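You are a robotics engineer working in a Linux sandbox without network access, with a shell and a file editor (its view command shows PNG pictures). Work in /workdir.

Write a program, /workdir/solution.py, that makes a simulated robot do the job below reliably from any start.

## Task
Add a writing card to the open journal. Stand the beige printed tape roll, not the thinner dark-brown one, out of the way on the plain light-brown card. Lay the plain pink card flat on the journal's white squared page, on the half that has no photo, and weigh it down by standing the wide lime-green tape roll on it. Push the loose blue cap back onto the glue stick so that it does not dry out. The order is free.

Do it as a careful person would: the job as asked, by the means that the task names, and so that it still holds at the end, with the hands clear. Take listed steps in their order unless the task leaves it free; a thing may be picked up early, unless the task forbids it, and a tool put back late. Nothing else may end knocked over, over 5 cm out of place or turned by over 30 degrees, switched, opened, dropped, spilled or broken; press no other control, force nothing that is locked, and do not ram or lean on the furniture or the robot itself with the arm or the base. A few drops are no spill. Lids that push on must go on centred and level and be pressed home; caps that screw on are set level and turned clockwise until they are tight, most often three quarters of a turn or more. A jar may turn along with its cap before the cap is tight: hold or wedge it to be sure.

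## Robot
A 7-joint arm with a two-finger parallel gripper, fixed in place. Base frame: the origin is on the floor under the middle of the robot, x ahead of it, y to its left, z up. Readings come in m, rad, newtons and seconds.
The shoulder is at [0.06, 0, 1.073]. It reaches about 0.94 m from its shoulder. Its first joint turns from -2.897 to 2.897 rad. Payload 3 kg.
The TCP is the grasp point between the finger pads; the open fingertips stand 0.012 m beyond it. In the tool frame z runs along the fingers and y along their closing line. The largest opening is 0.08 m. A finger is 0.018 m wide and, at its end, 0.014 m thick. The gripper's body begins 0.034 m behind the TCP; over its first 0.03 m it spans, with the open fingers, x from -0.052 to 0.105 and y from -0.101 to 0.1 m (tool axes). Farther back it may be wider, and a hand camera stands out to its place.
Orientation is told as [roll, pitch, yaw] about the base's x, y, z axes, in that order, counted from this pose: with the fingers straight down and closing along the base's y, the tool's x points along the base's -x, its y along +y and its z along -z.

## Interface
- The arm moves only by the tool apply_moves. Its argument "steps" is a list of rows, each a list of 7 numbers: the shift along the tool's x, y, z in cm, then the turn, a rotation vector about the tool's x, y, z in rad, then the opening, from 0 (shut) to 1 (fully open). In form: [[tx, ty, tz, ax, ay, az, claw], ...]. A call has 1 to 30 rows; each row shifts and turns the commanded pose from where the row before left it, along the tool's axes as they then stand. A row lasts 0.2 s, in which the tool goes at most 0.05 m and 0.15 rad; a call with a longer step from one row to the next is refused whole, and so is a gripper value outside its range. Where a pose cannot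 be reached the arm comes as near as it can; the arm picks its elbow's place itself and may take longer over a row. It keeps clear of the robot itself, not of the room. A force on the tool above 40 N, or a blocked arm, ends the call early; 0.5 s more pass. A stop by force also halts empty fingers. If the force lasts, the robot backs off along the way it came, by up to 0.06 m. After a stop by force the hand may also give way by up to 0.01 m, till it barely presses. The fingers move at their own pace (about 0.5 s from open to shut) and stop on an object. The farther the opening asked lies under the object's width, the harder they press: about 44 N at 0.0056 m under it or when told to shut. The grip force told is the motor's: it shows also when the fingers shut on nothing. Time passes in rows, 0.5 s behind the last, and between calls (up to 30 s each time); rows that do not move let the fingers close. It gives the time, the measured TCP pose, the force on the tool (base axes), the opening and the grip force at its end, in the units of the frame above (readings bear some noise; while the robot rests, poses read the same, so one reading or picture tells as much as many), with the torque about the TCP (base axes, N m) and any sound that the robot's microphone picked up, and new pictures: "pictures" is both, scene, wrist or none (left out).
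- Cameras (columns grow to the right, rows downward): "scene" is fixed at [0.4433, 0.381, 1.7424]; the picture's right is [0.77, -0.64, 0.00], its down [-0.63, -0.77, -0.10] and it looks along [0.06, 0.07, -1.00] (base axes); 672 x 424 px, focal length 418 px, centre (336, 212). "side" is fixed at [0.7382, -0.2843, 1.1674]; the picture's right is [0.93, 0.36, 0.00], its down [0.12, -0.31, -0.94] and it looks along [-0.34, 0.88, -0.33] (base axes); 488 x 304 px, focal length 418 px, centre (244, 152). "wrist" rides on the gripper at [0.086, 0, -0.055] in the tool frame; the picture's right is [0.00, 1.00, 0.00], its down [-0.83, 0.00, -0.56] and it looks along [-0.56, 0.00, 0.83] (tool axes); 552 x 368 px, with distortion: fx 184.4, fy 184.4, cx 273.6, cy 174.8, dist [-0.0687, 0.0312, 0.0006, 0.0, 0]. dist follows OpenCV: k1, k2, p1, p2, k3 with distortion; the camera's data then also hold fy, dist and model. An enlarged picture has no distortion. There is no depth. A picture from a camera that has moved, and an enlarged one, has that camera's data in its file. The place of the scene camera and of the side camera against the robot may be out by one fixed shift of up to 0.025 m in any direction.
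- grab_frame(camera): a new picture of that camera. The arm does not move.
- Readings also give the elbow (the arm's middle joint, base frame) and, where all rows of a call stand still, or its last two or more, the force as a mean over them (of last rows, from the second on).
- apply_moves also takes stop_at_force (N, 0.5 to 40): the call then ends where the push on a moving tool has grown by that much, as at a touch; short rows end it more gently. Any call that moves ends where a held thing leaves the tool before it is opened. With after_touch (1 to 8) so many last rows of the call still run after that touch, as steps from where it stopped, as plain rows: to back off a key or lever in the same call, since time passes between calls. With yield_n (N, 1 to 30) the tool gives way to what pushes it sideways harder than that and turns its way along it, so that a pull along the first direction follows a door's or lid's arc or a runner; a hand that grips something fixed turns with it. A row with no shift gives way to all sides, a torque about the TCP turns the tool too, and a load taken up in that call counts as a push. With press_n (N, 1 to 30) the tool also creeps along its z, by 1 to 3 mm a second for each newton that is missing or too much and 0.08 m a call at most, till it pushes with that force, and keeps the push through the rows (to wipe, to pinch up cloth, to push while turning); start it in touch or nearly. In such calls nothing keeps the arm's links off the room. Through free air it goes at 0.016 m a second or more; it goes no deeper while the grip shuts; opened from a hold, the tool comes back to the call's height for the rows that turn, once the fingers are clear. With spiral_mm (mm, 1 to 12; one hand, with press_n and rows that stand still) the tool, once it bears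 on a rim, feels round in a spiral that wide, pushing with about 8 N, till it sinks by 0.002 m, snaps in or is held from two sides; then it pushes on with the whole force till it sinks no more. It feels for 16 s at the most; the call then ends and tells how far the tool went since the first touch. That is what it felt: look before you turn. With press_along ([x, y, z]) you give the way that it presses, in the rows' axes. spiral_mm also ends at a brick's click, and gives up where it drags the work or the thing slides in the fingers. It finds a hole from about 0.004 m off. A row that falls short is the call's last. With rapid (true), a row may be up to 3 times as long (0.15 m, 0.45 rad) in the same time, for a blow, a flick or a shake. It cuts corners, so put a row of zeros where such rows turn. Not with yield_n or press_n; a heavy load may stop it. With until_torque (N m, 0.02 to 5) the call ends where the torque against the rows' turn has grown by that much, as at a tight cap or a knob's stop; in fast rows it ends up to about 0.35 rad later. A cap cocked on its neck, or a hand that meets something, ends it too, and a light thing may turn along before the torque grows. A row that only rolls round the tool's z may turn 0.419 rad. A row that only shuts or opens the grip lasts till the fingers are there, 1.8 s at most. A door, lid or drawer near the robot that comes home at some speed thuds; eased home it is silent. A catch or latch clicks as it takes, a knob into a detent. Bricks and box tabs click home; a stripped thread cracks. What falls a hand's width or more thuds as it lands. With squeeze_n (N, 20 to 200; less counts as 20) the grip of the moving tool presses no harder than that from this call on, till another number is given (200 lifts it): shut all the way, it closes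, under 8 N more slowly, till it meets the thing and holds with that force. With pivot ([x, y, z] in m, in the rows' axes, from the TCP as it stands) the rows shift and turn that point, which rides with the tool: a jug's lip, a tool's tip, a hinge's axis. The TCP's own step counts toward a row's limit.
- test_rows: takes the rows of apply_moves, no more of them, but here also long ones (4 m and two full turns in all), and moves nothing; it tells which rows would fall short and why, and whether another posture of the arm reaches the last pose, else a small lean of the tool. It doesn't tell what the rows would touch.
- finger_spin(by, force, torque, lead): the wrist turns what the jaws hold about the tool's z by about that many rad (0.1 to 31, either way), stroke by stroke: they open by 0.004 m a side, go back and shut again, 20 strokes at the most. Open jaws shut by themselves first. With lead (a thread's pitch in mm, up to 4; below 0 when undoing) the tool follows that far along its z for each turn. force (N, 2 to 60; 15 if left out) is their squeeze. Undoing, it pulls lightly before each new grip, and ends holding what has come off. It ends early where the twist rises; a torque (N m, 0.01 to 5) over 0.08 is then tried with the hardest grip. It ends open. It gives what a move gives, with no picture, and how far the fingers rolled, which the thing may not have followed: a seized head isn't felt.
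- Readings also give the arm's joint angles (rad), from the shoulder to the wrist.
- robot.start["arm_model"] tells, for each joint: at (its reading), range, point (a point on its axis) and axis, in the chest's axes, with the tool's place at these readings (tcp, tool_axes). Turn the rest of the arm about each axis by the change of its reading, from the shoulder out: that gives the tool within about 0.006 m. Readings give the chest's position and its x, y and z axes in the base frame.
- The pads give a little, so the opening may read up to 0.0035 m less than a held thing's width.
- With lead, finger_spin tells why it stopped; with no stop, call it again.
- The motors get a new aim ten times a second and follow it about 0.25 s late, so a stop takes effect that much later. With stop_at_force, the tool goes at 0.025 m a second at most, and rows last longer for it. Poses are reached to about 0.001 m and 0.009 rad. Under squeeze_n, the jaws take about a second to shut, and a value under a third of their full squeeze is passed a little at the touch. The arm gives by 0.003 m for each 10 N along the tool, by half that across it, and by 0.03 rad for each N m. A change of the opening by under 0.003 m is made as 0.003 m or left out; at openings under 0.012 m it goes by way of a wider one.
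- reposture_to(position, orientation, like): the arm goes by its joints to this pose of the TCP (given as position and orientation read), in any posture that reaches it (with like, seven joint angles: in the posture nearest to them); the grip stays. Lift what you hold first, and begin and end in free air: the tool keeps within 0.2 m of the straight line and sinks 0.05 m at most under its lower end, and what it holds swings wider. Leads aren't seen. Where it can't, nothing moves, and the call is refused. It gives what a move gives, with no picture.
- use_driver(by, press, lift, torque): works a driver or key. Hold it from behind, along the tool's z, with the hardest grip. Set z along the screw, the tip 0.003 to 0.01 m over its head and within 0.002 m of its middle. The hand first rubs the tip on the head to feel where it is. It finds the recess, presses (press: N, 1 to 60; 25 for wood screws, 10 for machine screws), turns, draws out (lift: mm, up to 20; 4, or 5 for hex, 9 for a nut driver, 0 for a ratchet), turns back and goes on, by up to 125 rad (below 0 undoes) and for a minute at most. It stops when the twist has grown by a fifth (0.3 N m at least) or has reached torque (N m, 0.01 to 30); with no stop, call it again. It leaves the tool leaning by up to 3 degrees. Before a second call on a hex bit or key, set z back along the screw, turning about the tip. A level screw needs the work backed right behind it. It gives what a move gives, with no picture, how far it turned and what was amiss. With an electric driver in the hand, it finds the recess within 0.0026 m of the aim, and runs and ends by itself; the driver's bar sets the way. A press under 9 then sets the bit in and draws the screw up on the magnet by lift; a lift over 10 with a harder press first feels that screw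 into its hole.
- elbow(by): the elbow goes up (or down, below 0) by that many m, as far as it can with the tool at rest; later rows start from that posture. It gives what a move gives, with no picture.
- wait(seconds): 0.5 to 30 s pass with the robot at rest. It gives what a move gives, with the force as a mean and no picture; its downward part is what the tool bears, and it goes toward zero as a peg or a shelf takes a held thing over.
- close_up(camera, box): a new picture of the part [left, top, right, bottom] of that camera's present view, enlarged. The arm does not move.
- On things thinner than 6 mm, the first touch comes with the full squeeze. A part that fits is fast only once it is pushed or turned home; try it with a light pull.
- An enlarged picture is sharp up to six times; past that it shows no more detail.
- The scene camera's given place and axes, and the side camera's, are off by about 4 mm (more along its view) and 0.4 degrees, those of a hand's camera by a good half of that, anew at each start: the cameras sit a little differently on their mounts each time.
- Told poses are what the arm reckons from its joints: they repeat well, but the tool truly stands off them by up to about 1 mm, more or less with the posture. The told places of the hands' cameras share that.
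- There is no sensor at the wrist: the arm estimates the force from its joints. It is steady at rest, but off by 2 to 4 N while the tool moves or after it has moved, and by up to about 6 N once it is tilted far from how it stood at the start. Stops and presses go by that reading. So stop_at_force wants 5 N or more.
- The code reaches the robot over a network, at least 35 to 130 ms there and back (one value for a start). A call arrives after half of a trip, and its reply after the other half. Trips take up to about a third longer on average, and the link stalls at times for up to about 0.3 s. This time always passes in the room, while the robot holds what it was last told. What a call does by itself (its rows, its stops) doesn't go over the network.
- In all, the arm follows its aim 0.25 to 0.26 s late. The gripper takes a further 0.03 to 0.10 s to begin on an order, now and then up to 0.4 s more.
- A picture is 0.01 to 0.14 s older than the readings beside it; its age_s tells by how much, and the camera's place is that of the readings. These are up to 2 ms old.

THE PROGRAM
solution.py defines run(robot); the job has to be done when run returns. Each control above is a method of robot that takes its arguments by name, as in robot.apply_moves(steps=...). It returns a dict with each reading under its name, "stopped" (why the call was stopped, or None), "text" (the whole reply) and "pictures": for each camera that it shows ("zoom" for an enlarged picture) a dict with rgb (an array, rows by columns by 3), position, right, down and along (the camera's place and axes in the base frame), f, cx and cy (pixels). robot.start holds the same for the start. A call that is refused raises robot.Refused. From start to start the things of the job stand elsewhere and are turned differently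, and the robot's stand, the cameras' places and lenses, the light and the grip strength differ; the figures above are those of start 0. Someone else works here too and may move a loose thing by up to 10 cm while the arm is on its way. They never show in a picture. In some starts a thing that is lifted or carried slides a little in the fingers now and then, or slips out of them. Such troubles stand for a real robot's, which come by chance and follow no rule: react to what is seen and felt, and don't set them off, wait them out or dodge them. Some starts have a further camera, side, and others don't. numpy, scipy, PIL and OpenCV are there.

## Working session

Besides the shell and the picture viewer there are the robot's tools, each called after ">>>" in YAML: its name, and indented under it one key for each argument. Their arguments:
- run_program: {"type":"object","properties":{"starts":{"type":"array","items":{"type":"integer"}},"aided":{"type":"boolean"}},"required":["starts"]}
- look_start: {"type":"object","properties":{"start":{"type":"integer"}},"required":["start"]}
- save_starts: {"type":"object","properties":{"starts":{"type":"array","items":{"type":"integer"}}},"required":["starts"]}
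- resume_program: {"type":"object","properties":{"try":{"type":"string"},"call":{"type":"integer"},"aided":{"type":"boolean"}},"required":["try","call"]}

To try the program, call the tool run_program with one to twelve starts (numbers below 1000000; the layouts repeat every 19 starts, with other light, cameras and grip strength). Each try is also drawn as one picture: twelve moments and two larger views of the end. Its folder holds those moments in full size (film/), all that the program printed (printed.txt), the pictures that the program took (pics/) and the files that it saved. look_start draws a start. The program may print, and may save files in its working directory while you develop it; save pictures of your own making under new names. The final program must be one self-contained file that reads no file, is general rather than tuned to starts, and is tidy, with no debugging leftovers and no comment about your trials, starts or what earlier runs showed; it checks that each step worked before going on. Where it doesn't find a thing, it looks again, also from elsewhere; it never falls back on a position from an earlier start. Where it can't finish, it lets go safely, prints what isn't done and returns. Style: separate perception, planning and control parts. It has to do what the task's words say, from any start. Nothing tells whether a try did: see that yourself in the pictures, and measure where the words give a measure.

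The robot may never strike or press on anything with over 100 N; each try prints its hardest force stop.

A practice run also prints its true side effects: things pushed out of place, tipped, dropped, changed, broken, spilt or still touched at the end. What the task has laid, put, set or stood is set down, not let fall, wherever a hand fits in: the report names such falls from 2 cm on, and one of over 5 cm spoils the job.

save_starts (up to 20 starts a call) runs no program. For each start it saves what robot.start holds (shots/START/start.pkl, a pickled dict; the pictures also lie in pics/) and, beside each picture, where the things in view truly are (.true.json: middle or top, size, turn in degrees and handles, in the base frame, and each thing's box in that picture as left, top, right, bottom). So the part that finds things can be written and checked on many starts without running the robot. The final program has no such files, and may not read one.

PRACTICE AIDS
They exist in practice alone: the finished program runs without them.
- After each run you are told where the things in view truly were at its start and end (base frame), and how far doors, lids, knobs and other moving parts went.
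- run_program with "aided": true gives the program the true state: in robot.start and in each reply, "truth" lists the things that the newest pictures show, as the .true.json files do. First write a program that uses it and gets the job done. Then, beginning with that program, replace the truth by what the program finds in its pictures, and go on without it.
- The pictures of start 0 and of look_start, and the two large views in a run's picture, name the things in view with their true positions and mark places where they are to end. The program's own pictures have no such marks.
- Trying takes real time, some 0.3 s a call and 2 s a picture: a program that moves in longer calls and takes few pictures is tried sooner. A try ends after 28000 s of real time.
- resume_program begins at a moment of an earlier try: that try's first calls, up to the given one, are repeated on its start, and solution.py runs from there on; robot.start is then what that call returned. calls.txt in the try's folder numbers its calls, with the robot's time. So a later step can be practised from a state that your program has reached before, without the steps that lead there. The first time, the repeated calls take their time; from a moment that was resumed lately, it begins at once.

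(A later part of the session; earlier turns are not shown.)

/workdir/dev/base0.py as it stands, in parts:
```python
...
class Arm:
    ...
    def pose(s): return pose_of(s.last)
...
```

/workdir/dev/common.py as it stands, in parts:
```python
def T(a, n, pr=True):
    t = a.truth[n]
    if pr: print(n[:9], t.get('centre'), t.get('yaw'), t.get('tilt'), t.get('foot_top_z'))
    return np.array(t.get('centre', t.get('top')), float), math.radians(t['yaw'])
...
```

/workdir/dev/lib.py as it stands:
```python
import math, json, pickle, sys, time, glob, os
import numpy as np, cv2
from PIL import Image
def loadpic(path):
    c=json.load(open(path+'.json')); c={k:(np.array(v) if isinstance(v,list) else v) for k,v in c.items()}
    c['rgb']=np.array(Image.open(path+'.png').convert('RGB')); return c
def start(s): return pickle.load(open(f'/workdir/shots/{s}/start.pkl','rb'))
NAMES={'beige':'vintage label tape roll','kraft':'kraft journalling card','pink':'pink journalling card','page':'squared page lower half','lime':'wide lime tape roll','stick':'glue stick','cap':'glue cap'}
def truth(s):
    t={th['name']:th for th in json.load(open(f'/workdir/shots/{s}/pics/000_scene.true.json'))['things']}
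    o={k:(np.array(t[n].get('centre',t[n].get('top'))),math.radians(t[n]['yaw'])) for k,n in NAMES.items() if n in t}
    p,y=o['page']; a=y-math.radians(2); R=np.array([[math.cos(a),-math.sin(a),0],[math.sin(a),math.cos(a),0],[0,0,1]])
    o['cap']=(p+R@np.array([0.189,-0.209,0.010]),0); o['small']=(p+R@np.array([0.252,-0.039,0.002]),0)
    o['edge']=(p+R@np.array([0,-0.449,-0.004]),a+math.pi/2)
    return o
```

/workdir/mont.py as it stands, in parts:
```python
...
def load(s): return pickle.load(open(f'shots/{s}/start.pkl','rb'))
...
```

View /workdir/view/a.png

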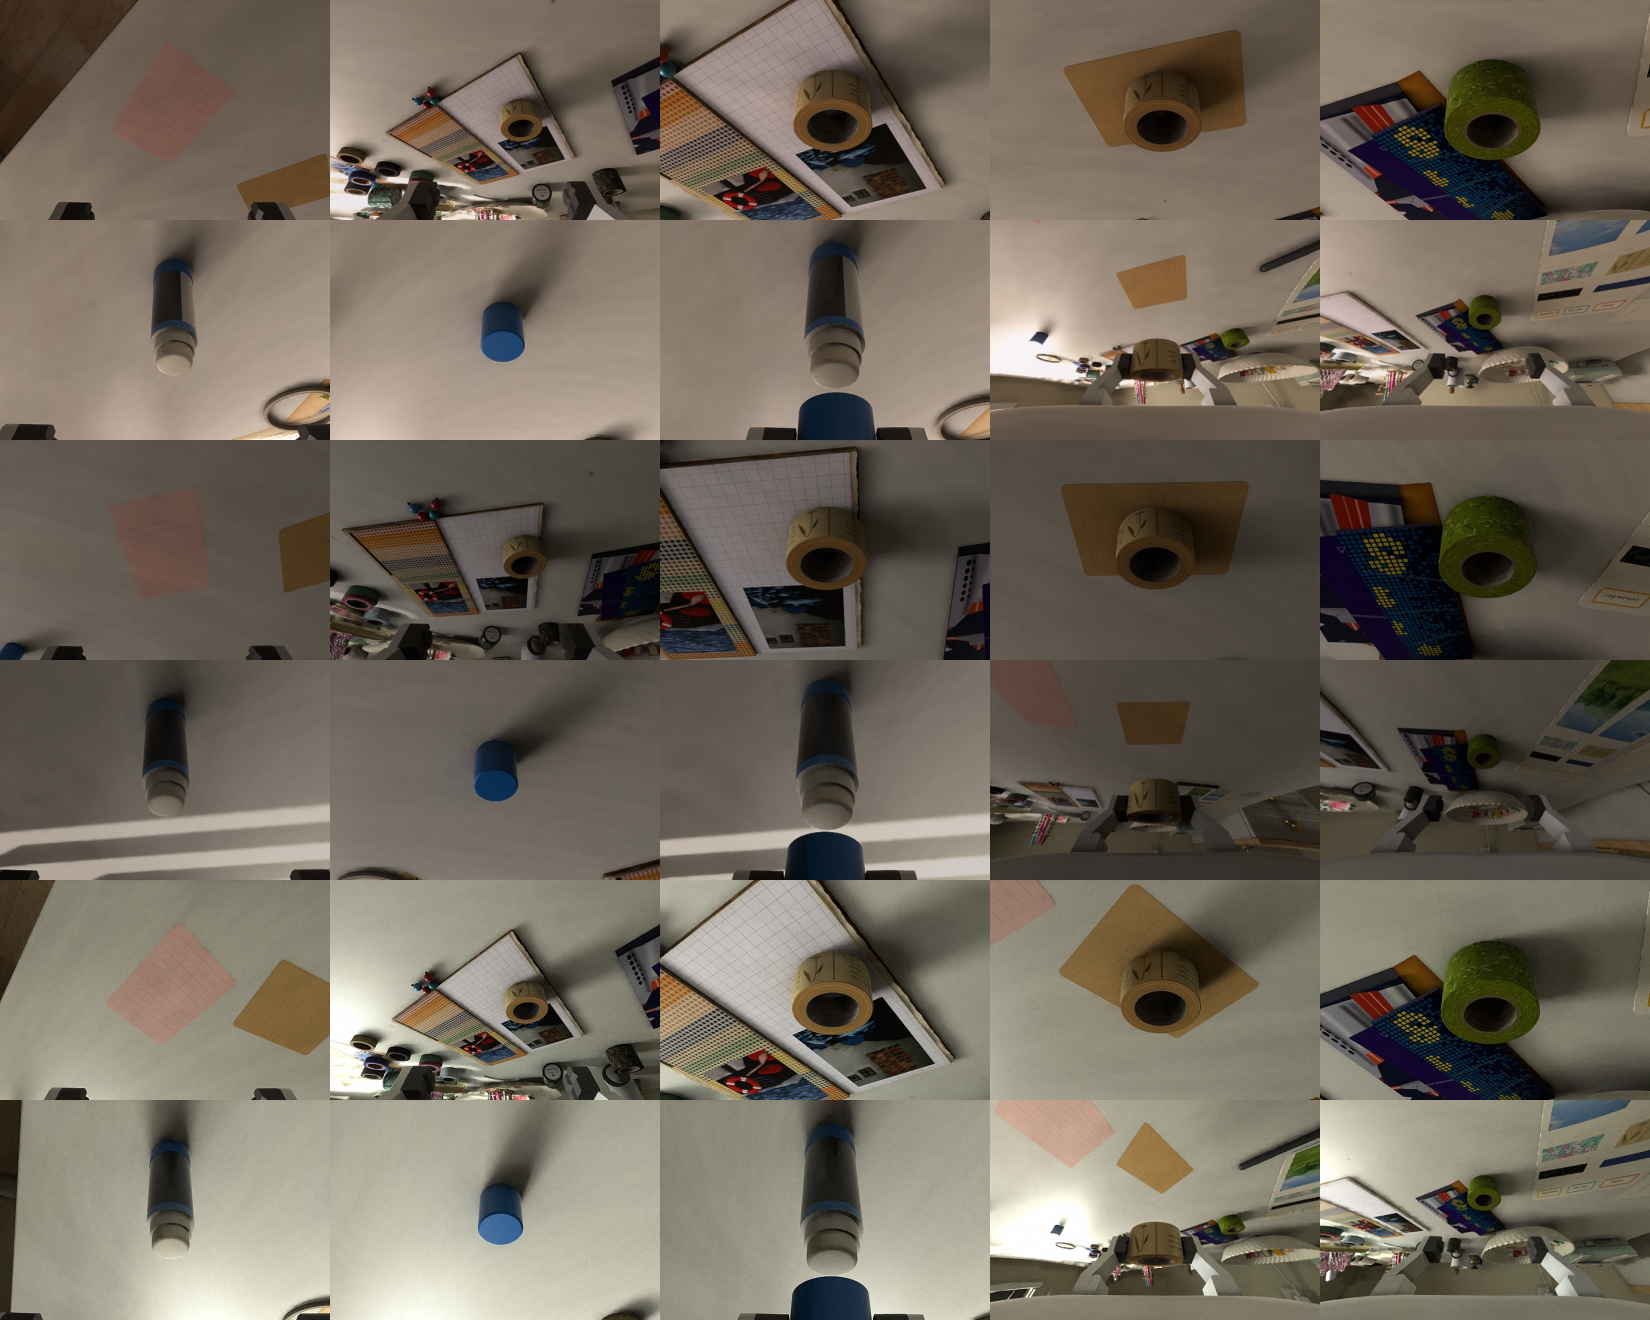

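```bash
mkdir -p /workdir/src; cd /workdir/src; cat > 00_head.py <<'E'
"""Add a writing card to the open journal and cap the glue stick.

Parts: geometry, perception (pictures -> places of things), planning (places ->
poses and routes), control (poses -> robot calls) and the job itself.
Lengths are in metres and angles in radians, in the robot's base frame.
"""
import heapq
import math
from collections import namedtuple

import cv2
import numpy as np
from scipy.optimize import least_squares
from scipy.spatial.transform import Rotation

Cylinder = namedtuple("Cylinder", "radius height")

DESK_HEIGHT = 0.75                      # nominal; the hand measures it by touch
CARD_LENGTH, CARD_WIDTH = 0.102, 0.076
PAGE_HEIGHT = 0.004                     # of the squared page over the desk
PHOTO_LENGTH, PHOTO_WIDTH = 0.100, 0.074
PHOTO_OFFSET = (0.102, 0.0075)          # the photo's middle from the middle of the free half
BORE_RADIUS = 0.013                     # of the tape rolls
STICK_SHOULDER = 0.065                  # the cap's rim rests here when it is home
STICK_BANDS = (0.012, 0.0595)           # the dark label lies between these heights
CYLINDERS = {"beige roll": Cylinder(0.023, 0.025), "lime roll": Cylinder(0.0275, 0.032),
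             "cap": Cylinder(0.0131, 0.028), "glue stick": Cylinder(0.0128, 0.081)}

FINGERTIP = 0.0125                      # beyond the TCP
MAX_OPENING = 0.08
UP = np.array([0.0, 0.0, 1.0])


class Setback(Exception):
    """A step did not go as planned; it may be tried again."""


# ---------------------------------------------------------------- geometry

Pose = namedtuple("Pose", "position axes")
FINGERS_DOWN = np.diag([-1.0, 1.0, -1.0])


def turn(vector):
    return Rotation.from_rotvec(np.asarray(vector, float)).as_matrix()


def turn_between(axes_from, axes_to):
    """The rotation vector, in the first axes, that leads to the second."""
    return Rotation.from_matrix(axes_from.T @ axes_to).as_rotvec()


def heading(angle):
    return np.array([math.cos(angle), math.sin(angle), 0.0])


def bearing(vector):
    return math.atan2(vector[1], vector[0])


def wrap(angle, period=2 * math.pi):
    return (angle + period / 2) % period - period / 2


def gap(a, b):
    """Level distance between two points."""
    return math.hypot(a[0] - b[0], a[1] - b[1])


def at_height(point, z):
    return np.array([point[0], point[1], z])


def ramp(value, zero, one):
    return np.clip((value - zero) / (one - zero), 0.0, 1.0)


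def grid(xs, ys, zs=(0.0,)):
    return np.stack(np.meshgrid(xs, ys, zs, indexing="ij"), -1).reshape(-1, 3)


def arcs(radii, heights, first=-180, last=165, count=24):
    """Points on level circles round the z axis, between two angles given in degrees."""
    r, z, a = grid(radii, heights, np.radians(np.linspace(first, last, count))).T
    return np.stack([r * np.cos(a), r * np.sin(a), z], -1)


def rim(length, width, count=7):
    """Points round a level rectangle and their outward normals."""
    s = np.linspace(-0.42, 0.42, count)
    ends, sides = grid([-length / 2, length / 2], s * width), grid(s * length, [-width / 2, width / 2])
    return np.vstack([ends, sides]), np.vstack([np.sign(ends) * [1, 0, 0], np.sign(sides) * [0, 1, 0]])


def placed(points, position, yaw):
    """Local points, turned about z and shifted; position and yaw may be arrays of many places."""
    cos, sin = np.cos(yaw)[..., None], np.sin(yaw)[..., None]
    x, y, z = points.T
    turned = np.stack([cos * x - sin * y, sin * x + cos * y, z + 0 * cos], -1)
    return turned + np.asarray(position)[..., None, :]


E
cat > 10_percept.py <<'E'
# ---------------------------------------------------------------- perception

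Sighting = namedtuple("Sighting", "position yaw score")     # position: the middle of the thing's foot
Shape = namedtuple("Shape", "parts seed symmetry")          # symmetry None: round, it faces the camera
Edge = namedtuple("Edge", "point inward")                   # the desk's near edge


class View:
    """A picture with its camera model, and its colours as they differ from the desk's."""

    def __init__(self, picture, shift=(0.0, 0.0, 0.0), blockers=()):
        self.rgb = np.asarray(picture["rgb"])
        self.height, self.width = self.rgb.shape[:2]
        self.origin = np.asarray(picture["position"], float) + shift
        self.axes = np.array([picture["right"], picture["down"], picture["along"]], float)
        self.focal = np.array([picture["f"], picture.get("fy", picture["f"])], float)
        self.centre = np.array([picture["cx"], picture["cy"]], float) - 0.5
        self.dist = np.zeros(5) if picture.get("dist") is None else np.asarray(picture["dist"], float)
        self.clear = np.ones((self.height, self.width), np.float32)
        for points in blockers:
            ahead = points[(points - self.origin) @ self.axes[2] > 0.01]
            if len(ahead) > 2:
                pixels = np.clip(self.project(ahead), -3000, 3000).astype(np.int32)
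                cv2.fillConvexPoly(self.clear, cv2.convexHull(pixels), 0.0)
        self.light, self.red, self.yellow = self._against_desk()
        self._colours = {}

    def _against_desk(self):
        """Log brightness, red-green and yellow-blue, each less the value of the bare desk nearby."""
        r, g, b = np.moveaxis(np.log(cv2.GaussianBlur(self.rgb.astype(np.float32), (0, 0), 0.6) + 6), -1, 0)
        tones = np.dstack([(r + g + b) / 3, r - g, (r + g) / 2 - b])
        small = cv2.resize(tones, None, fx=0.25, fy=0.25, interpolation=cv2.INTER_AREA)
        light, red, yellow = np.moveaxis(small, -1, 0)
        rough = cv2.morphologyEx(light, cv2.MORPH_GRADIENT, np.ones((3, 3), np.uint8))
        usable = (rough < 0.12) & (light < 5.5) & (cv2.resize(self.clear, light.shape[::-1]) > 0.99)
        greyness = np.exp(-((red - 0.05) / 0.2) ** 2 - ((yellow - 0.12) / 0.3) ** 2)
        votes, reds, yellows = np.histogram2d(red.ravel(), yellow.ravel(), 60, [(-0.5, 0.7)] * 2,
                                              weights=(usable * greyness * np.exp(light)).ravel())
        i, j = np.unravel_index(cv2.GaussianBlur(votes, (0, 0), 1.0).argmax(), votes.shape)
        desk = np.zeros_like(small) + np.float32([0, reds[i] + 0.01, yellows[j] + 0.01])
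        for _ in range(3):
            alike = usable & (np.abs(red - desk[..., 1]) < 0.05) & (np.abs(yellow - desk[..., 2]) < 0.08)
            weight = (alike & (light > desk[..., 0] - 0.25)).astype(np.float32)[..., None] + 1e-12
            sums = np.dstack([small * weight, weight])
            sums = cv2.GaussianBlur(sums, (0, 0), 5) + 0.02 * cv2.GaussianBlur(sums, (0, 0), 16) \
                + 1e-4 * sums.mean((0, 1))
            desk = sums[..., :3] / sums[..., 3:]
        return np.moveaxis(tones - cv2.resize(desk, (self.width, self.height)), -1, 0).copy()

    def colour(self, name):
        if name not in self._colours:
            if name.startswith("not "):
                self._colours[name] = 1 - self.colour(name[4:])
            else:
                self._colours[name] = COLOURS[name](self.light, self.red, self.yellow).astype(np.float32)
        return self._colours[name]

    def project(self, points):
        """Pixels of points in the base frame; those behind the lens land far outside the picture."""
        local = (np.asarray(points, float) - self.origin) @ self.axes.T
        x, y = np.moveaxis(np.clip(local[..., :2] / np.maximum(local[..., 2:], 1e-3), -9, 9), -1, 0)
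        if self.dist.any():
            k1, k2, p1, p2, k3 = self.dist
            r2 = x * x + y * y
            gain = 1 + r2 * (k1 + r2 * (k2 + r2 * k3))
            x, y = (x * gain + 2 * p1 * x * y + p2 * (r2 + 2 * x * x),
                    y * gain + p1 * (r2 + 2 * y * y) + 2 * p2 * x * y)
        return np.where(local[..., 2:] > 1e-3, np.stack([x, y], -1) * self.focal + self.centre, -1e4)

    @staticmethod
    def read(image, pixels):
        """The image's values at a 2-D array of pixels; 0 outside it."""
        pixels = pixels.astype(np.float32)
        return cv2.remap(image, pixels[..., 0], pixels[..., 1], cv2.INTER_LINEAR)

    def sees(self, points):
        """Whether each of these points is in the picture and not behind the robot."""
        return self.read(self.clear, self.project(np.atleast_2d(points))[None])[0] > 0.99


COLOURS = {
    "pink": lambda v, r, y: ramp(r, .06, .12) * ramp(r, .55, .4) * ramp(r - y, -.12, -.02) * ramp(v, -1.1, -.7),
    "tan": lambda v, r, y: ramp(y, .2, .34) * ramp(r, .07, .14) * ramp(y - r, .03, .12) * ramp(v, -1.5, -1.1),
    "beige": lambda v, r, y: ramp(y, .14, .28) * ramp(r, -.02, .04) * ramp(v, -1.8, -1.3),
    "lime": lambda v, r, y: ramp(y, .3, .55) * ramp(r, .08, 0),
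    "blue": lambda v, r, y: ramp(y, -.18, -.38) * ramp(r, -.1, -.3),
    "dark": lambda v, r, y: ramp(v, -.45, -.85),
    "hole": lambda v, r, y: ramp(v, -.35, -.75) * ramp(y, .42, .25),
    "plain": lambda v, r, y: ramp(np.hypot(r, .7 * y), .15, .08) * ramp(v, -1.0, -.6),
    "paper": lambda v, r, y: ramp(np.hypot(r, .7 * (y + .08)), .17, .1) * ramp(v, -.6, -.3),
    "lilac": lambda v, r, y: ramp(y, -.02, -.07) * ramp(y, -.35, -.25) * ramp(v, -.6, -.3),
    "bright": lambda v, r, y: ramp(np.hypot(r, y), .15, .3) * ramp(v, -1.2, -.8),
}


def around(cylinder, margins=(0.002, 0.005)):
    """Points just outside the outline of a standing cylinder that is seen from +x."""
    radii = cylinder.radius + np.array(margins)
    return np.vstack([arcs(radii, [0], -75, 75, 7), arcs(radii, [cylinder.height], 105, 255, 7),
                      arcs(radii, np.linspace(0, cylinder.height, 4), -90, 90, 2)])


def flank(cylinder, heights):
    return arcs([cylinder.radius], heights, -55, 55, 5)


def card_shape(colour):
    points, normals = rim(CARD_LENGTH, CARD_WIDTH)
    inside = np.vstack([points - margin * normals for margin in (0.002, 0.006, 0.018)])
    outside = np.vstack([points + margin * normals for margin in (0.002, 0.007)])
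    return Shape([(colour, inside, 1), ("not " + colour, outside, 1)], (colour, [0, 0.028, 0]), math.pi)


def roll_shape(roll, top_colour, flank_colour):
    top = arcs([BORE_RADIUS + 0.003, roll.radius - 0.002], [roll.height], count=12, last=150)
    bore = arcs([0.005, BORE_RADIUS - 0.003], [roll.height], count=8, last=135)
    return Shape([(top_colour, top, 1.5), ("hole", bore, 1), ("not " + top_colour, around(roll), 0.6),
                  (flank_colour, flank(roll, np.array([0.2, 0.5, 0.8]) * roll.height), 0.7)],
                 (top_colour, [0, roll.radius - 0.005, roll.height]), None)


def cap_shape(cap):
    top = arcs([0.005, cap.radius - 0.002], [cap.height], count=8, last=135)
    return Shape([("blue", np.vstack([top, flank(cap, [0.003, 0.01, 0.018, 0.025])]), 1),
                  ("not blue", around(cap), 1), ("plain", around(cap, (0.004, 0.012)), 0.4)],
                 ("blue", [cap.radius - 0.003, 0, cap.height - 0.006]), None)


def stick_shape(stick):
    bands = flank(stick, [0.005, STICK_BANDS[1] + 0.002])
    tip = arcs([0.002, 0.006], [stick.height], count=4, last=90)
    body = Cylinder(stick.radius, STICK_SHOULDER)
    return Shape([("dark", flank(stick, np.linspace(0.006, 0.056, 6)), 1), ("blue", bands, 0.4),
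                  ("not dark", tip, 0.4), ("plain", around(body, (0.004, 0.012)), 0.8)],
                 ("dark", [stick.radius, 0, 0.035]), None)


def page_shape():
    """The journal about the middle of its free half page; x points to the photo, y away from the spine."""
    middle = np.array([*PHOTO_OFFSET, PAGE_HEIGHT])
    photo = middle + grid(np.linspace(-0.045, 0.045, 6), np.linspace(-0.032, 0.032, 5))
    points, normals = rim(PHOTO_LENGTH, PHOTO_WIDTH, 5)
    free = grid(np.linspace(-0.04, 0.044, 6), np.linspace(-0.042, 0.042, 6), [PAGE_HEIGHT])
    facing = grid(np.linspace(-0.038, 0.14, 8), [-0.06, -0.095, -0.13], [PAGE_HEIGHT])
    beyond = grid([-0.075], np.linspace(-0.13, 0.04, 7))
    return Shape([("dark", photo, 1), ("paper", middle + points + 0.004 * normals, 0.7), ("paper", free, 0.7),
                  ("bright", facing, 0.5), ("plain", beyond, 0.5)], ("dark", middle), 2 * math.pi)


SHAPES = {"pink card": card_shape("pink"), "brown card": card_shape("tan"), "page": page_shape(),
          "beige roll": roll_shape(CYLINDERS["beige roll"], "tan", "beige"),
          "lime roll": roll_shape(CYLINDERS["lime roll"], "lime", "lime"),
          "cap": cap_shape(CYLINDERS["cap"]), "glue stick": stick_shape(CYLINDERS["glue stick"])}


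def shape_yaws(view, shape, positions, yaws):
    if shape.symmetry:
        return yaws
    return np.arctan2(view.origin[1] - positions[:, 1], view.origin[0] - positions[:, 0])


def shape_scores(view, shape, positions, yaws):
    """How well the shape fits at each of many places, from 0 to 1; hidden points count as doubtful."""
    yaws = shape_yaws(view, shape, positions, yaws)
    scores = np.ones(len(positions))
    for first in range(0, len(positions), 5000):
        batch = slice(first, first + 5000)
        for colour, points, power in shape.parts:
            pixels = view.project(placed(points, positions[batch], yaws[batch]))
            clear = view.read(view.clear, pixels)
            support = view.read(view.colour(colour), pixels) * clear + 0.3 * (1 - clear)
            scores[batch] *= (0.02 + 0.98 * support.mean(1)) ** power
    return scores


def find_shape(view, shape, centre, radius, allowed=None, count=1):
    """The best places for a shape within a radius of a centre and at its height, best first."""
    step = 0.008 if shape.symmetry else 0.004
    span = np.arange(-radius, radius + step / 2, step)
    spots = grid(span, span)
    spots = spots[np.hypot(spots[:, 0], spots[:, 1]) <= radius] + centre
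    if allowed is not None:
        spots = spots[allowed(spots)]
    seed_colour, seed_point = shape.seed
    seed_image = cv2.dilate(view.colour(seed_colour) * view.clear, np.ones((3, 3), np.uint8))
    trials = []
    for yaw in np.arange(0, shape.symmetry or 0.1, math.pi / 18):
        yaws = shape_yaws(view, shape, spots, np.full(len(spots), yaw))
        u, v = np.rint(view.project(placed(np.array([seed_point], float), spots, yaws)[:, 0])).astype(int).T
        hit = (u >= 0) & (v >= 0) & (u < view.width) & (v < view.height)
        hit[hit] = seed_image[v[hit], u[hit]] > 0.4
        trials.append(np.column_stack([spots[hit], yaws[hit]]))
    trials = np.vstack(trials)
    sketch = shape._replace(parts=[(colour, points[::3], power) for colour, points, power in shape.parts])
    scores = shape_scores(view, sketch, trials[:, :3], trials[:, 3])
    found = []
    while len(found) < count + 3 and len(scores) and scores.max() > 0:
        best = trials[scores.argmax()]
        scores[np.hypot(*(trials[:, :2] - best[:2]).T) < 0.025] = 0
        found.append(climb(view, shape, best, step))
    found.sort(key=lambda sighting: -sighting.score)
    return [s for i, s in enumerate(found) if all(gap(s.position, t.position) > 0.02 for t in found[:i])][:count]


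def climb(view, shape, place, step):
    """Improve a place (x, y, z, yaw) on ever finer grids."""
    offsets = np.linspace(-1, 1, 5)
    moves = grid(offsets, offsets, offsets * 20 if shape.symmetry else [0.0])
    moves = np.insert(moves, 2, 0.0, axis=1)
    for size in (step, step / 2, step / 4):
        trials = place + moves * size
        scores = shape_scores(view, shape, trials[:, :3], trials[:, 3])
        place = np.average(trials, 0, np.exp((scores / scores.max() - 1) / 0.01))
    return Sighting(place[:3], place[3], scores.max())


def fit_outline(view, outline, guess, reaches, pull=None):
    """Adjust a model's numbers till its outline lies on the picture's edges.

    outline(numbers) gives pieces (image, points, outward normals); the image is brighter
    inside the piece. pull holds each number to its guess (pixels per unit). Returns the
    numbers and the share of the outline that lies on an edge."""
    numbers = guess = np.array(guess, float)
    pull = np.full(len(guess), 1.0) if pull is None else np.asarray(pull, float)
    offsets = np.linspace(-1, 1, 41)
    for reach in reaches:
        targets, directions, weights = [], [], []
        for image, points, normals in outline(numbers):
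            pixels = view.project(points[:, None] + reach * offsets[:, None] * normals[:, None])
            drops = -np.gradient(cv2.GaussianBlur(view.read(image, pixels), (7, 1), 1.2), axis=1)
            peak = (drops * (1 - 0.5 * offsets ** 2)).argmax(1)
            strength = drops[np.arange(len(peak)), peak]
            near = np.maximum(drops - 0.5 * strength[:, None], 0) * (np.abs(np.arange(41) - peak[:, None]) < 7)
            shift = (near @ offsets) / (near.sum(1) + 1e-9)
            edge = points + reach * shift[:, None] * normals
            along = np.cross(normals, edge - view.origin)
            across = view.project(edge + 1e-3 * outline_tangents(normals, along)) - view.project(edge)
            targets.append(view.project(edge))
            directions.append(across[:, ::-1] * [1, -1] / (np.linalg.norm(across, axis=1, keepdims=True) + 1e-9))
            seen = view.read(view.clear, pixels).min(1) > 0.99
            typical = np.percentile(strength[seen], 70) if seen.any() else 1.0
            weights.append(seen * ramp(strength, 0.15 * abs(typical) + 1e-4, 0.6 * abs(typical) + 2e-4))
        targets, directions, weights = np.vstack(targets), np.vstack(directions), np.concatenate(weights)

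        def misses(trial):
            pixels = view.project(np.vstack([points for _, points, _ in outline(trial)]))
            return ((pixels - targets) * directions).sum(1)

        numbers = least_squares(lambda trial: np.r_[misses(trial) * weights, (trial - guess) * pull], numbers,
                                loss="soft_l1", f_scale=0.4, x_scale=1e-3).x
    return numbers, float(np.mean((np.abs(misses(numbers)) < 1.5) * weights))
E
```

```text
(no output)
```

```bash
cd /workdir/src; python3 - <<'E'
s=open('10_percept.py').read()
s=s[:s.index('def fit_outline')]
s+='''Piece = namedtuple("Piece", "image points normals tangents")    # of an outline; the image is brighter inside


def find_edges(view, piece, reach):
    """Near each point of a piece: the edge's pixel, its normal in the picture and how sure it is."""
    offsets = np.linspace(-1, 1, 41)
    pixels = view.project(piece.points[:, None] + reach * offsets[:, None] * piece.normals[:, None])
    drops = -np.gradient(cv2.GaussianBlur(view.read(piece.image, pixels), (7, 1), 1.2), axis=1)
    peak = (drops * (1 - 0.5 * offsets ** 2)).argmax(1)
    strength = drops[np.arange(len(peak)), peak]
    crest = np.maximum(drops - 0.5 * strength[:, None], 0) * (np.abs(np.arange(41) - peak[:, None]) < 9)
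    edge = piece.points + reach * ((crest @ offsets) / (crest.sum(1) + 1e-9))[:, None] * piece.normals
    along = view.project(edge + 1e-3 * piece.tangents) - view.project(edge)
    across = along[:, ::-1] * [1, -1] / (np.linalg.norm(along, axis=1, keepdims=True) + 1e-9)
    seen = view.read(view.clear, pixels).min(1) > 0.99
    typical = max(np.percentile(strength[seen], 70), 0.005) if seen.any() else 1.0
    return view.project(edge), across, seen * ramp(strength / typical, 0.15, 0.6)


def fit_outline(view, outline, guess, reaches, pull=1.0):
    """Adjust a model's numbers till its outline(numbers), a list of pieces, lies on the picture's edges.

    pull holds each number to its guess (pixels per unit). Returns the numbers and the
    share of the outline that lies on an edge."""
    numbers = guess = np.array(guess, float)
    for reach in reaches:
        found = [find_edges(view, piece, reach) for piece in outline(numbers)]
        targets, across, weights = (np.concatenate(column) for column in zip(*found))

        def misses(trial):
            pixels = view.project(np.vstack([piece.points for piece in outline(trial)]))
            return ((pixels - targets) * across).sum(1)

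        numbers = least_squares(lambda trial: np.r_[misses(trial) * weights, (trial - guess) * pull], numbers,
                                loss="soft_l1", f_scale=0.4, x_scale=1e-3).x
    return numbers, float(np.mean((np.abs(misses(numbers)) < 1.5) * weights))


def level_piece(image, points, normals, position, yaw):
    normals = placed(normals, np.zeros(3), yaw)
    return Piece(image, placed(points, position, yaw), normals, np.cross(UP, normals))


def fit_card(view, colour, sighting):
    points, normals = rim(CARD_LENGTH, CARD_WIDTH, 12)
    z = sighting.position[2]
    (x, y, yaw), share = fit_outline(
        view, lambda n: [level_piece(view.colour(colour), points, normals, [n[0], n[1], z], n[2])],
        [*sighting.position[:2], sighting.yaw], (0.007, 0.004))
    return Sighting(np.array([x, y, z]), yaw, sighting.score) if share > 0.35 else sighting


def cylinder_pieces(view, foot, radius, side_image, side_heights, rim_image, rims):
    """The two sides of a standing cylinder's outline, and the near arcs of its rims (height, up or down)."""
    towards = view.origin - foot
    yaw = bearing(towards)
    graze = math.degrees(math.acos(min(radius / math.hypot(*towards[:2]), 0.99)))
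    sides = placed(arcs([radius], side_heights, -graze, graze, 2), foot, yaw)
    outward = (sides - foot) * [1, 1, 0] / radius
    pieces = [Piece(side_image, sides, outward, np.tile(UP, (len(sides), 1)))]
    for height, way in rims:
        points = placed(arcs([radius], [height], -60, 60, 13), foot, yaw)
        pieces.append(Piece(rim_image, points, np.tile(way * UP, (len(points), 1)),
                            np.cross(UP, points - foot) / radius))
    return pieces
'''
open('10_percept.py','w').write(s)
E
cd ../dev; cat > t5.py <<'E'
from lib import *
exec(open('../src/00_head.py').read()); exec(open('../src/10_percept.py').read())
K={'pink card':'pink','brown card':'kraft','page':'page','beige roll':'beige','lime roll':'lime','cap':'cap','glue stick':'stick'}
np.set_printoptions(precision=3,suppress=True,linewidth=170)
res={}
for s in range(int(sys.argv[1]),int(sys.argv[2])):
    d=start(s); t=truth(s); t0=time.time(); v=View(d['pictures']['scene'])
    p,a=t['edge']; n=heading(a); allowed=lambda P:((P-p)@n>-0.03)&(np.hypot(P[:,0]-.06,P[:,1])<0.95)
    for name,k in K.items():
        f=find_shape(v,SHAPES[name],np.array([0.06,0,0.75]),0.95,allowed,3)
        good=[x for x in f if gap(x.position,t[k][0])<0.04]; bad=[x for x in f if gap(x.position,t[k][0])>=0.04]
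        g=good[0].score if good else 0; b=bad[0].score if bad else 0
        res.setdefault(name,[]).append((g,b))
        if g<1.5*b or g<0.2: print(s,name,round(g,2),round(b,2),bad[0].position if bad else '')
print(time.time()-t0)
for k,v in res.items(): print(k,np.percentile(np.array(v)[:,0],[0,10,50]),np.percentile(np.array(v)[:,1],[50,90,100]))
E
python3 t5.py 0 79
```

```text
0 glue stick 0 0.52 [0.67  0.496 0.75 ]
1 glue stick 0 0.57 [0.667 0.478 0.75 ]
2 page 0.48 0.33 [ 0.256 -0.719  0.75 ]
2 glue stick 0 0.57 [ 0.722 -0.487  0.75 ]
3 glue stick 0 0.66 [0.637 0.206 0.75 ]
4 page 0.34 0.32 [0.579 0.311 0.75 ]
4 cap 0.84 0.58 [0.5   0.778 0.75 ]
4 glue stick 0 0.67 [0.669 0.497 0.75 ]
5 page 0.5 0.34 [0.577 0.305 0.75 ]
5 cap 0.73 0.49 [-0.043  0.655  0.75 ]
5 glue stick 0 0.58 [0.444 0.774 0.75 ]
6 page 0.46 0.34 [0.503 0.03  0.75 ]
6 glue stick 0 0.5 [ 0.446 -0.61   0.75 ]
7 page 0.45 0.34 [ 0.596 -0.466  0.75 ]
7 glue stick 0 0.51 [ 0.435 -0.634  0.75 ]
8 cap 0.74 0.51 [ 0.596 -0.01   0.75 ]
8 glue stick 0.49 0.6 [ 0.719 -0.496  0.75 ]
9 page 0.32 0.3 [0.221 0.326 0.75 ]
9 glue stick 0.48 0.62 [0.555 0.256 0.75 ]
10 glue stick 0 0.61 [0.666 0.492 0.75 ]
11 page 0.51 0.35 [0.67  0.293 0.75 ]
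11 glue stick 0 0.6 [0.632 0.49  0.75 ]
12 glue stick 0 0.77 [0.614 0.489 0.75 ]
13 page 0.32 0.29 [ 0.298 -0.616  0.75 ]
13 glue stick 0 0.53 [ 0.486 -0.568  0.75 ]
14 glue stick 0 0.59 [ 0.443 -0.553  0.75 ]
15 page 0.46 0.33 [0.435 0.314 0.75 ]
15 glue stick 0 0.6 [0.556 0.493 0.75 ]
16 glue stick 0 0.55 [0.44  0.784 0.75 ]
17 page 0.49 0.33 [ 0.236 -0.686  0.75 ]
17 glue stick 0.54 0.53 [ 0.428 -0.67   0.75 ]
18 page 0.51 0.34 [0.481 0.312 0.75 ]
18 glue stick 0 0.66 [0.616 0.504 0.75 ]
19 glue stick 0.54 0.49 [0.482 0.784 0.75 ]
20 glue stick 0 0.71 [0.658 0.496 0.75 ]
21 page 0.49 0.41 [ 0.243 -0.559  0.75 ]
21 glue stick 0 0.52 [ 0.437 -0.66   0.75 ]
22 glue stick 0 0.52 [0.642 0.191 0.75 ]
23 glue stick 0 0.81 [0.659 0.478 0.75 ]
24 page 0.41 0.35 [-0.244  0.253  0.75 ]
24 glue stick 0 0.58 [0.621 0.485 0.75 ]
25 page 0.47 0.35 [ 0.253 -0.614  0.75 ]
25 glue stick 0 0.72 [ 0.457 -0.605  0.75 ]
26 glue stick 0 0.6 [ 0.719 -0.497  0.75 ]
27 glue stick 0 0.53 [ 0.446 -0.661  0.75 ]
28 glue stick 0 0.6 [0.564 0.28  0.75 ]
29 page 0.42 0.29 [0.529 0.285 0.75 ]
29 glue stick 0 0.57 [0.662 0.474 0.75 ]
30 cap 0.7 0.47 [-0.033  0.654  0.75 ]
30 glue stick 0 0.47 [0.451 0.779 0.75 ]
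31 glue stick 0 0.6 [0.618 0.494 0.75 ]
32 glue stick 0 0.62 [ 0.49  -0.561  0.75 ]
33 glue stick 0 0.56 [ 0.72  -0.393  0.75 ]
34 glue stick 0 0.59 [0.392 0.777 0.75 ]
35 page 0.5 0.34 [0.654 0.306 0.75 ]
35 glue stick 0 0.63 [0.606 0.504 0.75 ]
36 page 0.48 0.33 [ 0.25  -0.781  0.75 ]
36 glue stick 0 0.65 [ 0.431 -0.665  0.75 ]
37 page 0.37 0.33 [0.465 0.298 0.75 ]
37 glue stick 0 0.67 [0.591 0.481 0.75 ]
38 glue stick 0 0.69 [0.654 0.485 0.75 ]
39 glue stick 0 0.62 [0.667 0.487 0.75 ]
40 glue stick 0 0.62 [ 0.448 -0.66   0.75 ]
41 glue stick 0 0.54 [0.63  0.197 0.75 ]
42 glue stick 0 0.66 [0.661 0.486 0.75 ]
43 glue stick 0 0.6 [0.623 0.489 0.75 ]
44 cap 0.75 0.52 [ 0.718 -0.439  0.75 ]
44 glue stick 0.36 0.62 [ 0.717 -0.436  0.75 ]
45 glue stick 0 0.43 [ 0.453 -0.656  0.75 ]
46 page 0.42 0.34 [0.496 0.185 0.75 ]
46 glue stick 0 0.56 [ 0.731 -0.495  0.75 ]
47 glue stick 0 0.48 [0.653 0.587 0.75 ]
48 glue stick 0 0.69 [0.667 0.488 0.75 ]
49 page 0.49 0.34 [0.512 0.303 0.75 ]
49 glue stick 0 0.71 [0.604 0.5   0.75 ]
50 page 0.5 0.34 [0.497 0.299 0.75 ]
50 glue stick 0 0.53 [0.617 0.492 0.75 ]
51 glue stick 0 0.53 [ 0.494 -0.578  0.75 ]
52 page 0.52 0.35 [ 0.254 -0.703  0.75 ]
52 glue stick 0 0.68 [ 0.453 -0.556  0.75 ]
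53 glue stick 0 0.63 [0.57  0.489 0.75 ]
54 page 0.41 0.37 [-0.24   0.408  0.75 ]
54 glue stick 0 0.63 [0.599 0.484 0.75 ]
55 page 0.4 0.27 [ 0.628 -0.061  0.75 ]
55 glue stick 0.49 0.61 [ 0.436 -0.665  0.75 ]
56 page 0.51 0.34 [0.409 0.301 0.75 ]
56 glue stick 0 0.55 [0.422 0.776 0.75 ]
57 page 0.49 0.34 [0.699 0.31  0.75 ]
57 glue stick 0 0.53 [0.657 0.504 0.75 ]
58 glue stick 0 0.52 [0.491 0.762 0.75 ]
59 page 0.45 0.33 [ 0.251 -0.832  0.75 ]
59 glue stick 0 0.6 [ 0.434 -0.656  0.75 ]
60 page 0.4 0.27 [0.217 0.349 0.75 ]
60 cap 0.79 0.57 [0.712 0.515 0.75 ]
60 glue stick 0 0.63 [0.631 0.195 0.75 ]
61 glue stick 0 0.54 [0.672 0.487 0.75 ]
62 page 0.38 0.3 [0.568 0.301 0.75 ]
62 glue stick 0 0.62 [0.615 0.481 0.75 ]
63 page 0.45 0.33 [ 0.247 -0.482  0.75 ]
63 glue stick 0 0.56 [ 0.44  -0.613  0.75 ]
64 glue stick 0 0.56 [ 0.724 -0.477  0.75 ]
65 page 0.46 0.34 [ 0.25  -0.393  0.75 ]
65 glue stick 0 0.56 [ 0.445 -0.663  0.75 ]
66 glue stick 0 0.68 [0.577 0.283 0.75 ]
67 glue stick 0 0.74 [0.666 0.497 0.75 ]
68 page 0.48 0.33 [0.655 0.315 0.75 ]
68 glue stick 0 0.58 [0.615 0.511 0.75 ]
69 page 0.45 0.31 [0.451 0.289 0.75 ]
69 glue stick 0 0.58 [0.612 0.474 0.75 ]
70 page 0.51 0.38 [ 0.293 -0.434  0.75 ]
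70 glue stick 0 0.63 [ 0.483 -0.567  0.75 ]
71 glue stick 0 0.55 [ 0.441 -0.551  0.75 ]
72 cap 0.72 0.48 [-0.083  0.65   0.75 ]
72 glue stick 0 0.48 [0.402 0.777 0.75 ]
73 page 0.37 0.3 [0.611 0.299 0.75 ]
73 glue stick 0.46 0.59 [0.62  0.488 0.75 ]
74 glue stick 0 0.64 [ 0.427 -0.66   0.75 ]
75 glue stick 0.34 0.54 [0.622 0.501 0.75 ]
76 page 0.52 0.35 [0.647 0.298 0.75 ]
76 glue stick 0 0.66 [0.647 0.492 0.75 ]
77 page 0.4 0.36 [-0.202  0.339  0.75 ]
77 glue stick 0 0.52 [0.496 0.778 0.75 ]
78 glue stick 0 0.52 [ 0.727 -0.489  0.75 ]
0.7857286930084229
pink card [0.625 0.851 0.906] [0.    0.406 0.455]
brown card [0.685 0.927 0.966] [0.425 0.477 0.549]
page [0.317 0.4   0.495] [0.324 0.35  0.408]
beige roll [0.419 0.563 0.693] [0.234 0.282 0.341]
lime roll [0.478 0.55  0.635] [0.044 0.072 0.096]
cap [0.589 0.741 0.814] [0.489 0.525 0.576]
glue stick [0. 0. 0.] [0.591 0.681 0.806]
```

```bash
cd /workdir/src; python3 - <<'E'
s=open('10_percept.py').read()
a=s.index('def around('); b=s.index('SHAPES = {')
s=s[:a]+'''def around(colour, cylinder, power, margins=(0.003, 0.007)):
    """Parts just outside the outline of a standing cylinder seen from +x: before, behind, left and right."""
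    radii, heights = cylinder.radius + np.array(margins), np.linspace(0, cylinder.height, 4)
    return [(colour, points, power) for points in (
        arcs(radii, [0], -60, 60, 5), arcs(radii, [cylinder.height], 120, 240, 5),
        arcs(radii, heights, 90, 90, 1), arcs(radii, heights, -90, -90, 1))]


def flank(cylinder, heights):
    return arcs([cylinder.radius], heights, -55, 55, 5)


def card_shape(colour):
    points, normals = rim(CARD_LENGTH, CARD_WIDTH)
    inside = np.vstack([points - margin * normals for margin in (0.002, 0.006, 0.018)])
    outside = np.vstack([points + margin * normals for margin in (0.002, 0.007)])
    return Shape([(colour, inside, 1.5), ("not " + colour, outside, 1.5)], (colour, [0, 0.028, 0]), math.pi)


def roll_shape(roll, top_colour, flank_colour):
    top = arcs([BORE_RADIUS + 0.003, roll.radius - 0.002], [roll.height], count=11, last=147)
    bore = arcs([0.005, BORE_RADIUS - 0.003], [roll.height], count=8, last=135)
    return Shape([(top_colour, top, 2), ("hole", bore, 1.2),
                  (flank_colour, flank(roll, np.array([0.2, 0.5, 0.8]) * roll.height), 0.7),
                  *around("not " + top_colour, roll, 0.08, (0.002, 0.004))],
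                 (top_colour, [0, roll.radius - 0.005, roll.height]), None)


def cap_shape(cap):
    top = arcs([0.005, cap.radius - 0.002], [cap.height], count=8, last=135)
    return Shape([("blue", np.vstack([top, flank(cap, [0.003, 0.01, 0.018, 0.025])]), 1.2),
                  *around("not blue", cap, 0.4, (0.002, 0.005)), *around("desk", cap, 0.25, (0.005, 0.012))],
                 ("blue", [cap.radius - 0.003, 0, cap.height - 0.006]), None)


def stick_shape(stick):
    bands = flank(stick, [0.005, STICK_BANDS[1] + 0.002])
    tip = arcs([0.002, 0.006], [stick.height], count=4, last=90)
    return Shape([("black", flank(stick, np.linspace(0.016, 0.055, 5)), 1), ("bluish", bands, 0.4),
                  ("desk", tip, 0.7), *around("desk", stick, 0.4, (0.004, 0.012))],
                 ("black", [stick.radius, 0, 0.035]), None)


def page_shape():
    """The journal about the middle of its free half page; x points to the photo, y away from the spine."""
    middle = np.array([*PHOTO_OFFSET, PAGE_HEIGHT])
    photo = middle + grid(np.linspace(-0.045, 0.045, 7), np.linspace(-0.032, 0.032, 5))
    margins = [middle + grid(np.linspace(-0.045, 0.045, 7), [side * (PHOTO_WIDTH / 2 + 0.004)]) for side in (-1, 1)]
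    free = grid(np.linspace(-0.04, 0.046, 7), np.linspace(-0.042, 0.042, 5), [PAGE_HEIGHT])
    facing = grid(np.linspace(-0.038, 0.14, 7), [-0.06, -0.095, -0.13], [PAGE_HEIGHT])
    beyond = grid([-0.08], np.linspace(-0.13, 0.04, 7))
    return Shape([("dark", photo, 1), *[("paper", margin, 0.4) for margin in margins], ("paper", free, 0.7),
                  ("bright", facing, 0.5), ("desk", beyond, 0.5)], ("dark", middle), 2 * math.pi)


'''+s[b:]
s=s.replace('''    "plain": lambda v, r, y: ramp(np.hypot(r, .7 * y), .15, .08) * ramp(v, -1.0, -.6),
''','''    "bluish": lambda v, r, y: 0.15 + 0.85 * ramp(y + r, -.08, -.35),
    "black": lambda v, r, y: ramp(v, -.35, -.75) * ramp(np.hypot(r, y), .6, .35),
    "desk": lambda v, r, y: ramp(np.hypot(r, .7 * y), .17, .09) * ramp(v, -1.15, -.7),
''').replace('''    "lilac": lambda v, r, y: ramp(y, -.02, -.07) * ramp(y, -.35, -.25) * ramp(v, -.6, -.3),
''','')
open('10_percept.py','w').write(s)
E
cd ../dev; sed -i "s/if g<1.5\*b or g<0.2: print(s,name,round(g,2),round(b,2),bad\[0\].position if bad else '')/if g<1.5*b or g<0.1: print(s,name[:5],round(g,2),round(b,2),end='; ')/" t5.py; python3 t5.py 0 79
```

```text
0 glue  0.48 0.33; 1 glue  0 0.38; 2 glue  0 0.33; 3 glue  0.53 0.46; 4 page 0.41 0.29; 4 glue  0.44 0.36; 5 glue  0 0.48; 6 glue  0.62 0.42; 7 page 0.5 0.34; 7 glue  0.56 0.42; 9 page 0.37 0.32; 9 glue  0.57 0.46; 10 glue  0 0.32; 11 glue  0.45 0.36; 12 glue  0 0.41; 13 page 0.37 0.25; 14 glue  0.31 0.33; 15 glue  0.45 0.41; 18 glue  0 0.38; 20 glue  0 0.44; 21 glue  0 0.35; 23 glue  0.42 0.38; 24 page 0.44 0.32; 24 glue  0 0.38; 25 glue  0 0.47; 27 glue  0.45 0.4; 28 glue  0.5 0.37; 30 glue  0.48 0.38; 31 glue  0 0.35; 32 glue  0 0.43; 33 glue  0.49 0.39; 34 glue  0 0.38; 35 glue  0 0.4; 36 glue  0.44 0.31; 37 page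 0.44 0.31; 37 glue  0.46 0.33; 39 glue  0 0.46; 40 glue  0 0.34; 43 glue  0 0.36; 44 glue  0.59 0.6; 47 page 0.5 0.34; 48 glue  0 0.39; 49 glue  0 0.35; 50 glue  0.42 0.41; 51 glue  0 0.45; 52 glue  0 0.44; 53 glue  0 0.42; 56 glue  0.55 0.44; 57 beige 0.44 0.31; 57 glue  0.39 0.42; 58 glue  0.39 0.32; 59 glue  0 0.29; 61 glue  0.38 0.4; 62 glue  0 0.42; 63 glue  0.57 0.43; 64 page 0.54 0.36; 65 page 0.48 0.32; 65 glue  0.46 0.44; 67 glue  0 0.39; 68 glue  0.38 0.36; 69 glue  0.51 0.4; 70 glue  0 0.41; 71 glue  0.61 0.41; 72 glue  0.39 0.41; 76 glue  0 0.34; 77 glue  0.47 0.44; 78 glue  0 0.37; 0.8999829292297363
pink card [0.494 0.786 0.864] [0.    0.259 0.306]
brown card [0.569 0.891 0.948] [0.277 0.33  0.407]
page [0.365 0.458 0.516] [0.293 0.317 0.365]
beige roll [0.379 0.537 0.669] [0.241 0.29  0.336]
lime roll [0.45  0.487 0.593] [0.025 0.045 0.064]
cap [0.526 0.7   0.792] [0.203 0.265 0.442]
glue stick [0.    0.    0.449] [0.392 0.448 0.602]
```

```bash
cd /workdir/src; cat >> 10_percept.py <<'E'


def hand_blockers(pose, opening, held=None):
    """Convex parts of the hand, and of a held cylinder, that hide things from a camera."""
    parts = [grid([-0.03, 0.022], np.linspace(-0.105, 0.105, 9), [-0.034, -0.04])]
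    for side in (-1, 1):
        tip = grid([-0.011, 0.011], side * (opening / 2 + np.array([-0.001, 0.016])), [0.0145, -0.008])
        root = grid([-0.013, 0.013], side * (opening / 2 + np.array([0.004, 0.032])), [-0.034])
        parts.append(np.vstack([tip, root]))
    if held is not None:
        parts.append(arcs([held.radius + 0.006], [-0.02, held.height]))
    return [pose.position + part @ pose.axes.T for part in parts]
E
cd ../dev; cat > t6.py <<'E'
from lib import *
exec(open('../src/00_head.py').read()); exec(open('../src/10_percept.py').read())
K={'pink card':'pink','brown card':'kraft','page':'page','beige roll':'beige','lime roll':'lime','cap':'cap','glue stick':'stick'}
np.set_printoptions(precision=1,suppress=True,linewidth=170)
far={}
for s in (1,2,3,6):
    log=pickle.load(open(f'../runs/013_start{s}/log.pkl','rb'))
    for e in log:
        v=View(e['pic'],blockers=hand_blockers(Pose(*e['pose']),e['width']))
        for name,k in K.items():
            t=e['truth'][k]; c=np.array(t.get('centre',t.get('top'))); z=t.get('foot_top_z',[0.75])[0]
            if z>0.76 or not v.sees(c)[0]: continue
            own=e['tag'].startswith(k)
            f=find_shape(v,SHAPES[name],at_height(c,z),0.12,None,2)
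            good=[x for x in f if gap(x.position,c)<0.02]; bad=[x for x in f if gap(x.position,c)>=0.02]
            g=good[0].score if good else 0; b=bad[0].score if bad else 0
            if own and good and 'held' not in e['tag'] and e['tag'].endswith('zoom'):
                x=good[0]
                if 'card' in name: x=fit_card(v,SHAPES[name].seed[0],x)
                print(s,e['tag'],round(g,2),round(b,2),e['pose'][1].T@(x.position-at_height(c,z))*1000, round(math.degrees(wrap(x.yaw-math.pi/2-math.radians(t['yaw']),math.pi)),1) if SHAPES[name].symmetry else '')
            if not e['tag'].endswith('zoom'): far.setdefault((name,own),[]).append((g,b,gap(c,e['pose'][0])))
np.set_printoptions(precision=2)
for k,v in far.items():
    v=np.array(v); v=v[v[:,2]<0.35]; print(k,len(v),np.percentile(v[:,0],[0,10,50]),np.percentile(v[:,1],[50,90,100]))
E
python3 t6.py
```

```text
1 pink_zoom 1.0 0 [-1.4  4.  -0. ] 0.2
1 kraft_zoom 1.0 0 [-1.7  3.4 -0. ] -0.2
1 page_zoom 0.49 0.39 [-1.8  0.2  0.6] -0.7
1 beige_zoom 0.99 0.03 [-0.5  4.   0.1] 
1 beige_on_zoom 0.54 0.02 [-0.9  2.6  0.3] 
1 page_free_zoom 0.64 0.35 [-1.9 -3.3  0.6] 0.3
1 lime_zoom 0.5 0.05 [-0.2  3.6  0.1] 
1 stick_zoom 0.73 0.32 [ 0.2  4.4 -0. ] 
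1 cap_zoom 0.8 0 [-0.8  3.2  0.2] 
1 stick_cap_zoom 0.43 0.11 [-0.4  4.5  0.1] 
2 pink_zoom 1.0 0.32 [-0.3 -0.1  0. ] -0.5
2 kraft_zoom 1.0 0.32 [-0.8  0.1 -0. ] 0.2
2 page_zoom 0.44 0.34 [-4.7 -6.3  1.5] -0.7
2 beige_zoom 0.97 0.03 [-2.1 -0.4  0.6] 
2 beige_on_zoom 0.36 0.02 [-2.3 -0.2  0.7] 
2 page_free_zoom 0.64 0.41 [-4.  -1.3  1.2] -1.9
2 lime_zoom 0.43 0.03 [ 2.4 -0.3 -0.8] 
2 cap_zoom 0.9 0 [-1.2 -0.2  0.2] 
2 stick_cap_zoom 0.1 0.04 [ 2.2 -0.6 -0.4] 
3 pink_zoom 1.0 0.32 [0.8 0.1 0. ] 0.1
3 kraft_zoom 1.0 0.32 [ 1.3  0.3 -0. ] 0.3
3 page_zoom 0.51 0.31 [ 0.9 -2.5 -0.3] -1.2
3 beige_zoom 0.64 0.02 [ 1.4  0.3 -0.4] 
3 beige_on_zoom 0.56 0.01 [-0.  -0.6  0. ] 
3 page_free_zoom 0.7 0.31 [ 2.1 -4.3 -0.7] -0.4
3 lime_zoom 0.55 0.07 [ 1.4 -0.7 -0.4] 
3 stick_zoom 0.97 0.31 [ 0.6 -0.3 -0.1] 
3 cap_zoom 0.93 0 [ 0.6 -1.  -0.1] 
3 stick_cap_zoom 0.43 0.03 [-1.1 -0.   0.2] 
6 pink_zoom 1.0 0.32 [-1.4  2.8 -0. ] -0.1
6 kraft_zoom 1.0 0.29 [-1.7  2.8  0. ] -0.3
6 page_zoom 0.46 0.34 [-4.9  3.6  1.6] -2.3
6 beige_zoom 0.96 0.03 [-2.8  3.7  0.9] 
6 beige_on_zoom 0.66 0.01 [-2.2  3.1  0.7] 
6 page_free_zoom 0.66 0.37 [-4.   2.6  1.3] -1.6
6 lime_zoom 0.41 0.05 [-0.9  4.2  0.3] 
6 stick_zoom 0.92 0.39 [-2.1  3.   0.4] 
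6 cap_zoom 0.78 0 [-1.6  3.9  0.3] 
6 stick_cap_zoom 0.53 0.08 [-3.4  2.6  0.7] 
('pink card', True) 4 [0.97 0.97 0.98] [0.26 0.32 0.32]
('brown card', False) 11 [0.5  0.72 0.93] [0.3  0.35 0.37]
('page', False) 28 [0.   0.   0.31] [0.24 0.39 0.43]
('lime roll', False) 13 [0.   0.18 0.32] [0.03 0.05 0.06]
('cap', False) 8 [0.   0.   0.46] [0.09 0.37 0.45]
('brown card', True) 4 [0.93 0.95 0.99] [0.16 0.35 0.37]
('beige roll', False) 7 [0.31 0.33 0.95] [0.04 0.05 0.06]
('page', True) 8 [0.47 0.49 0.58] [0.41 0.42 0.43]
('beige roll', True) 8 [0.4  0.45 0.77] [0.02 0.05 0.1 ]
('lime roll', True) 6 [0.5  0.52 0.63] [0.05 0.07 0.07]
('glue stick', True) 8 [0.16 0.28 0.66] [0.22 0.34 0.35]
('cap', True) 4 [0.72 0.72 0.77] [0.06 0.23 0.28]
('glue stick', False) 8 [0.15 0.39 0.73] [0.26 0.35 0.36]
('pink card', False) 9 [0.36 0.38 0.9 ] [0.26 0.31 0.32]
```

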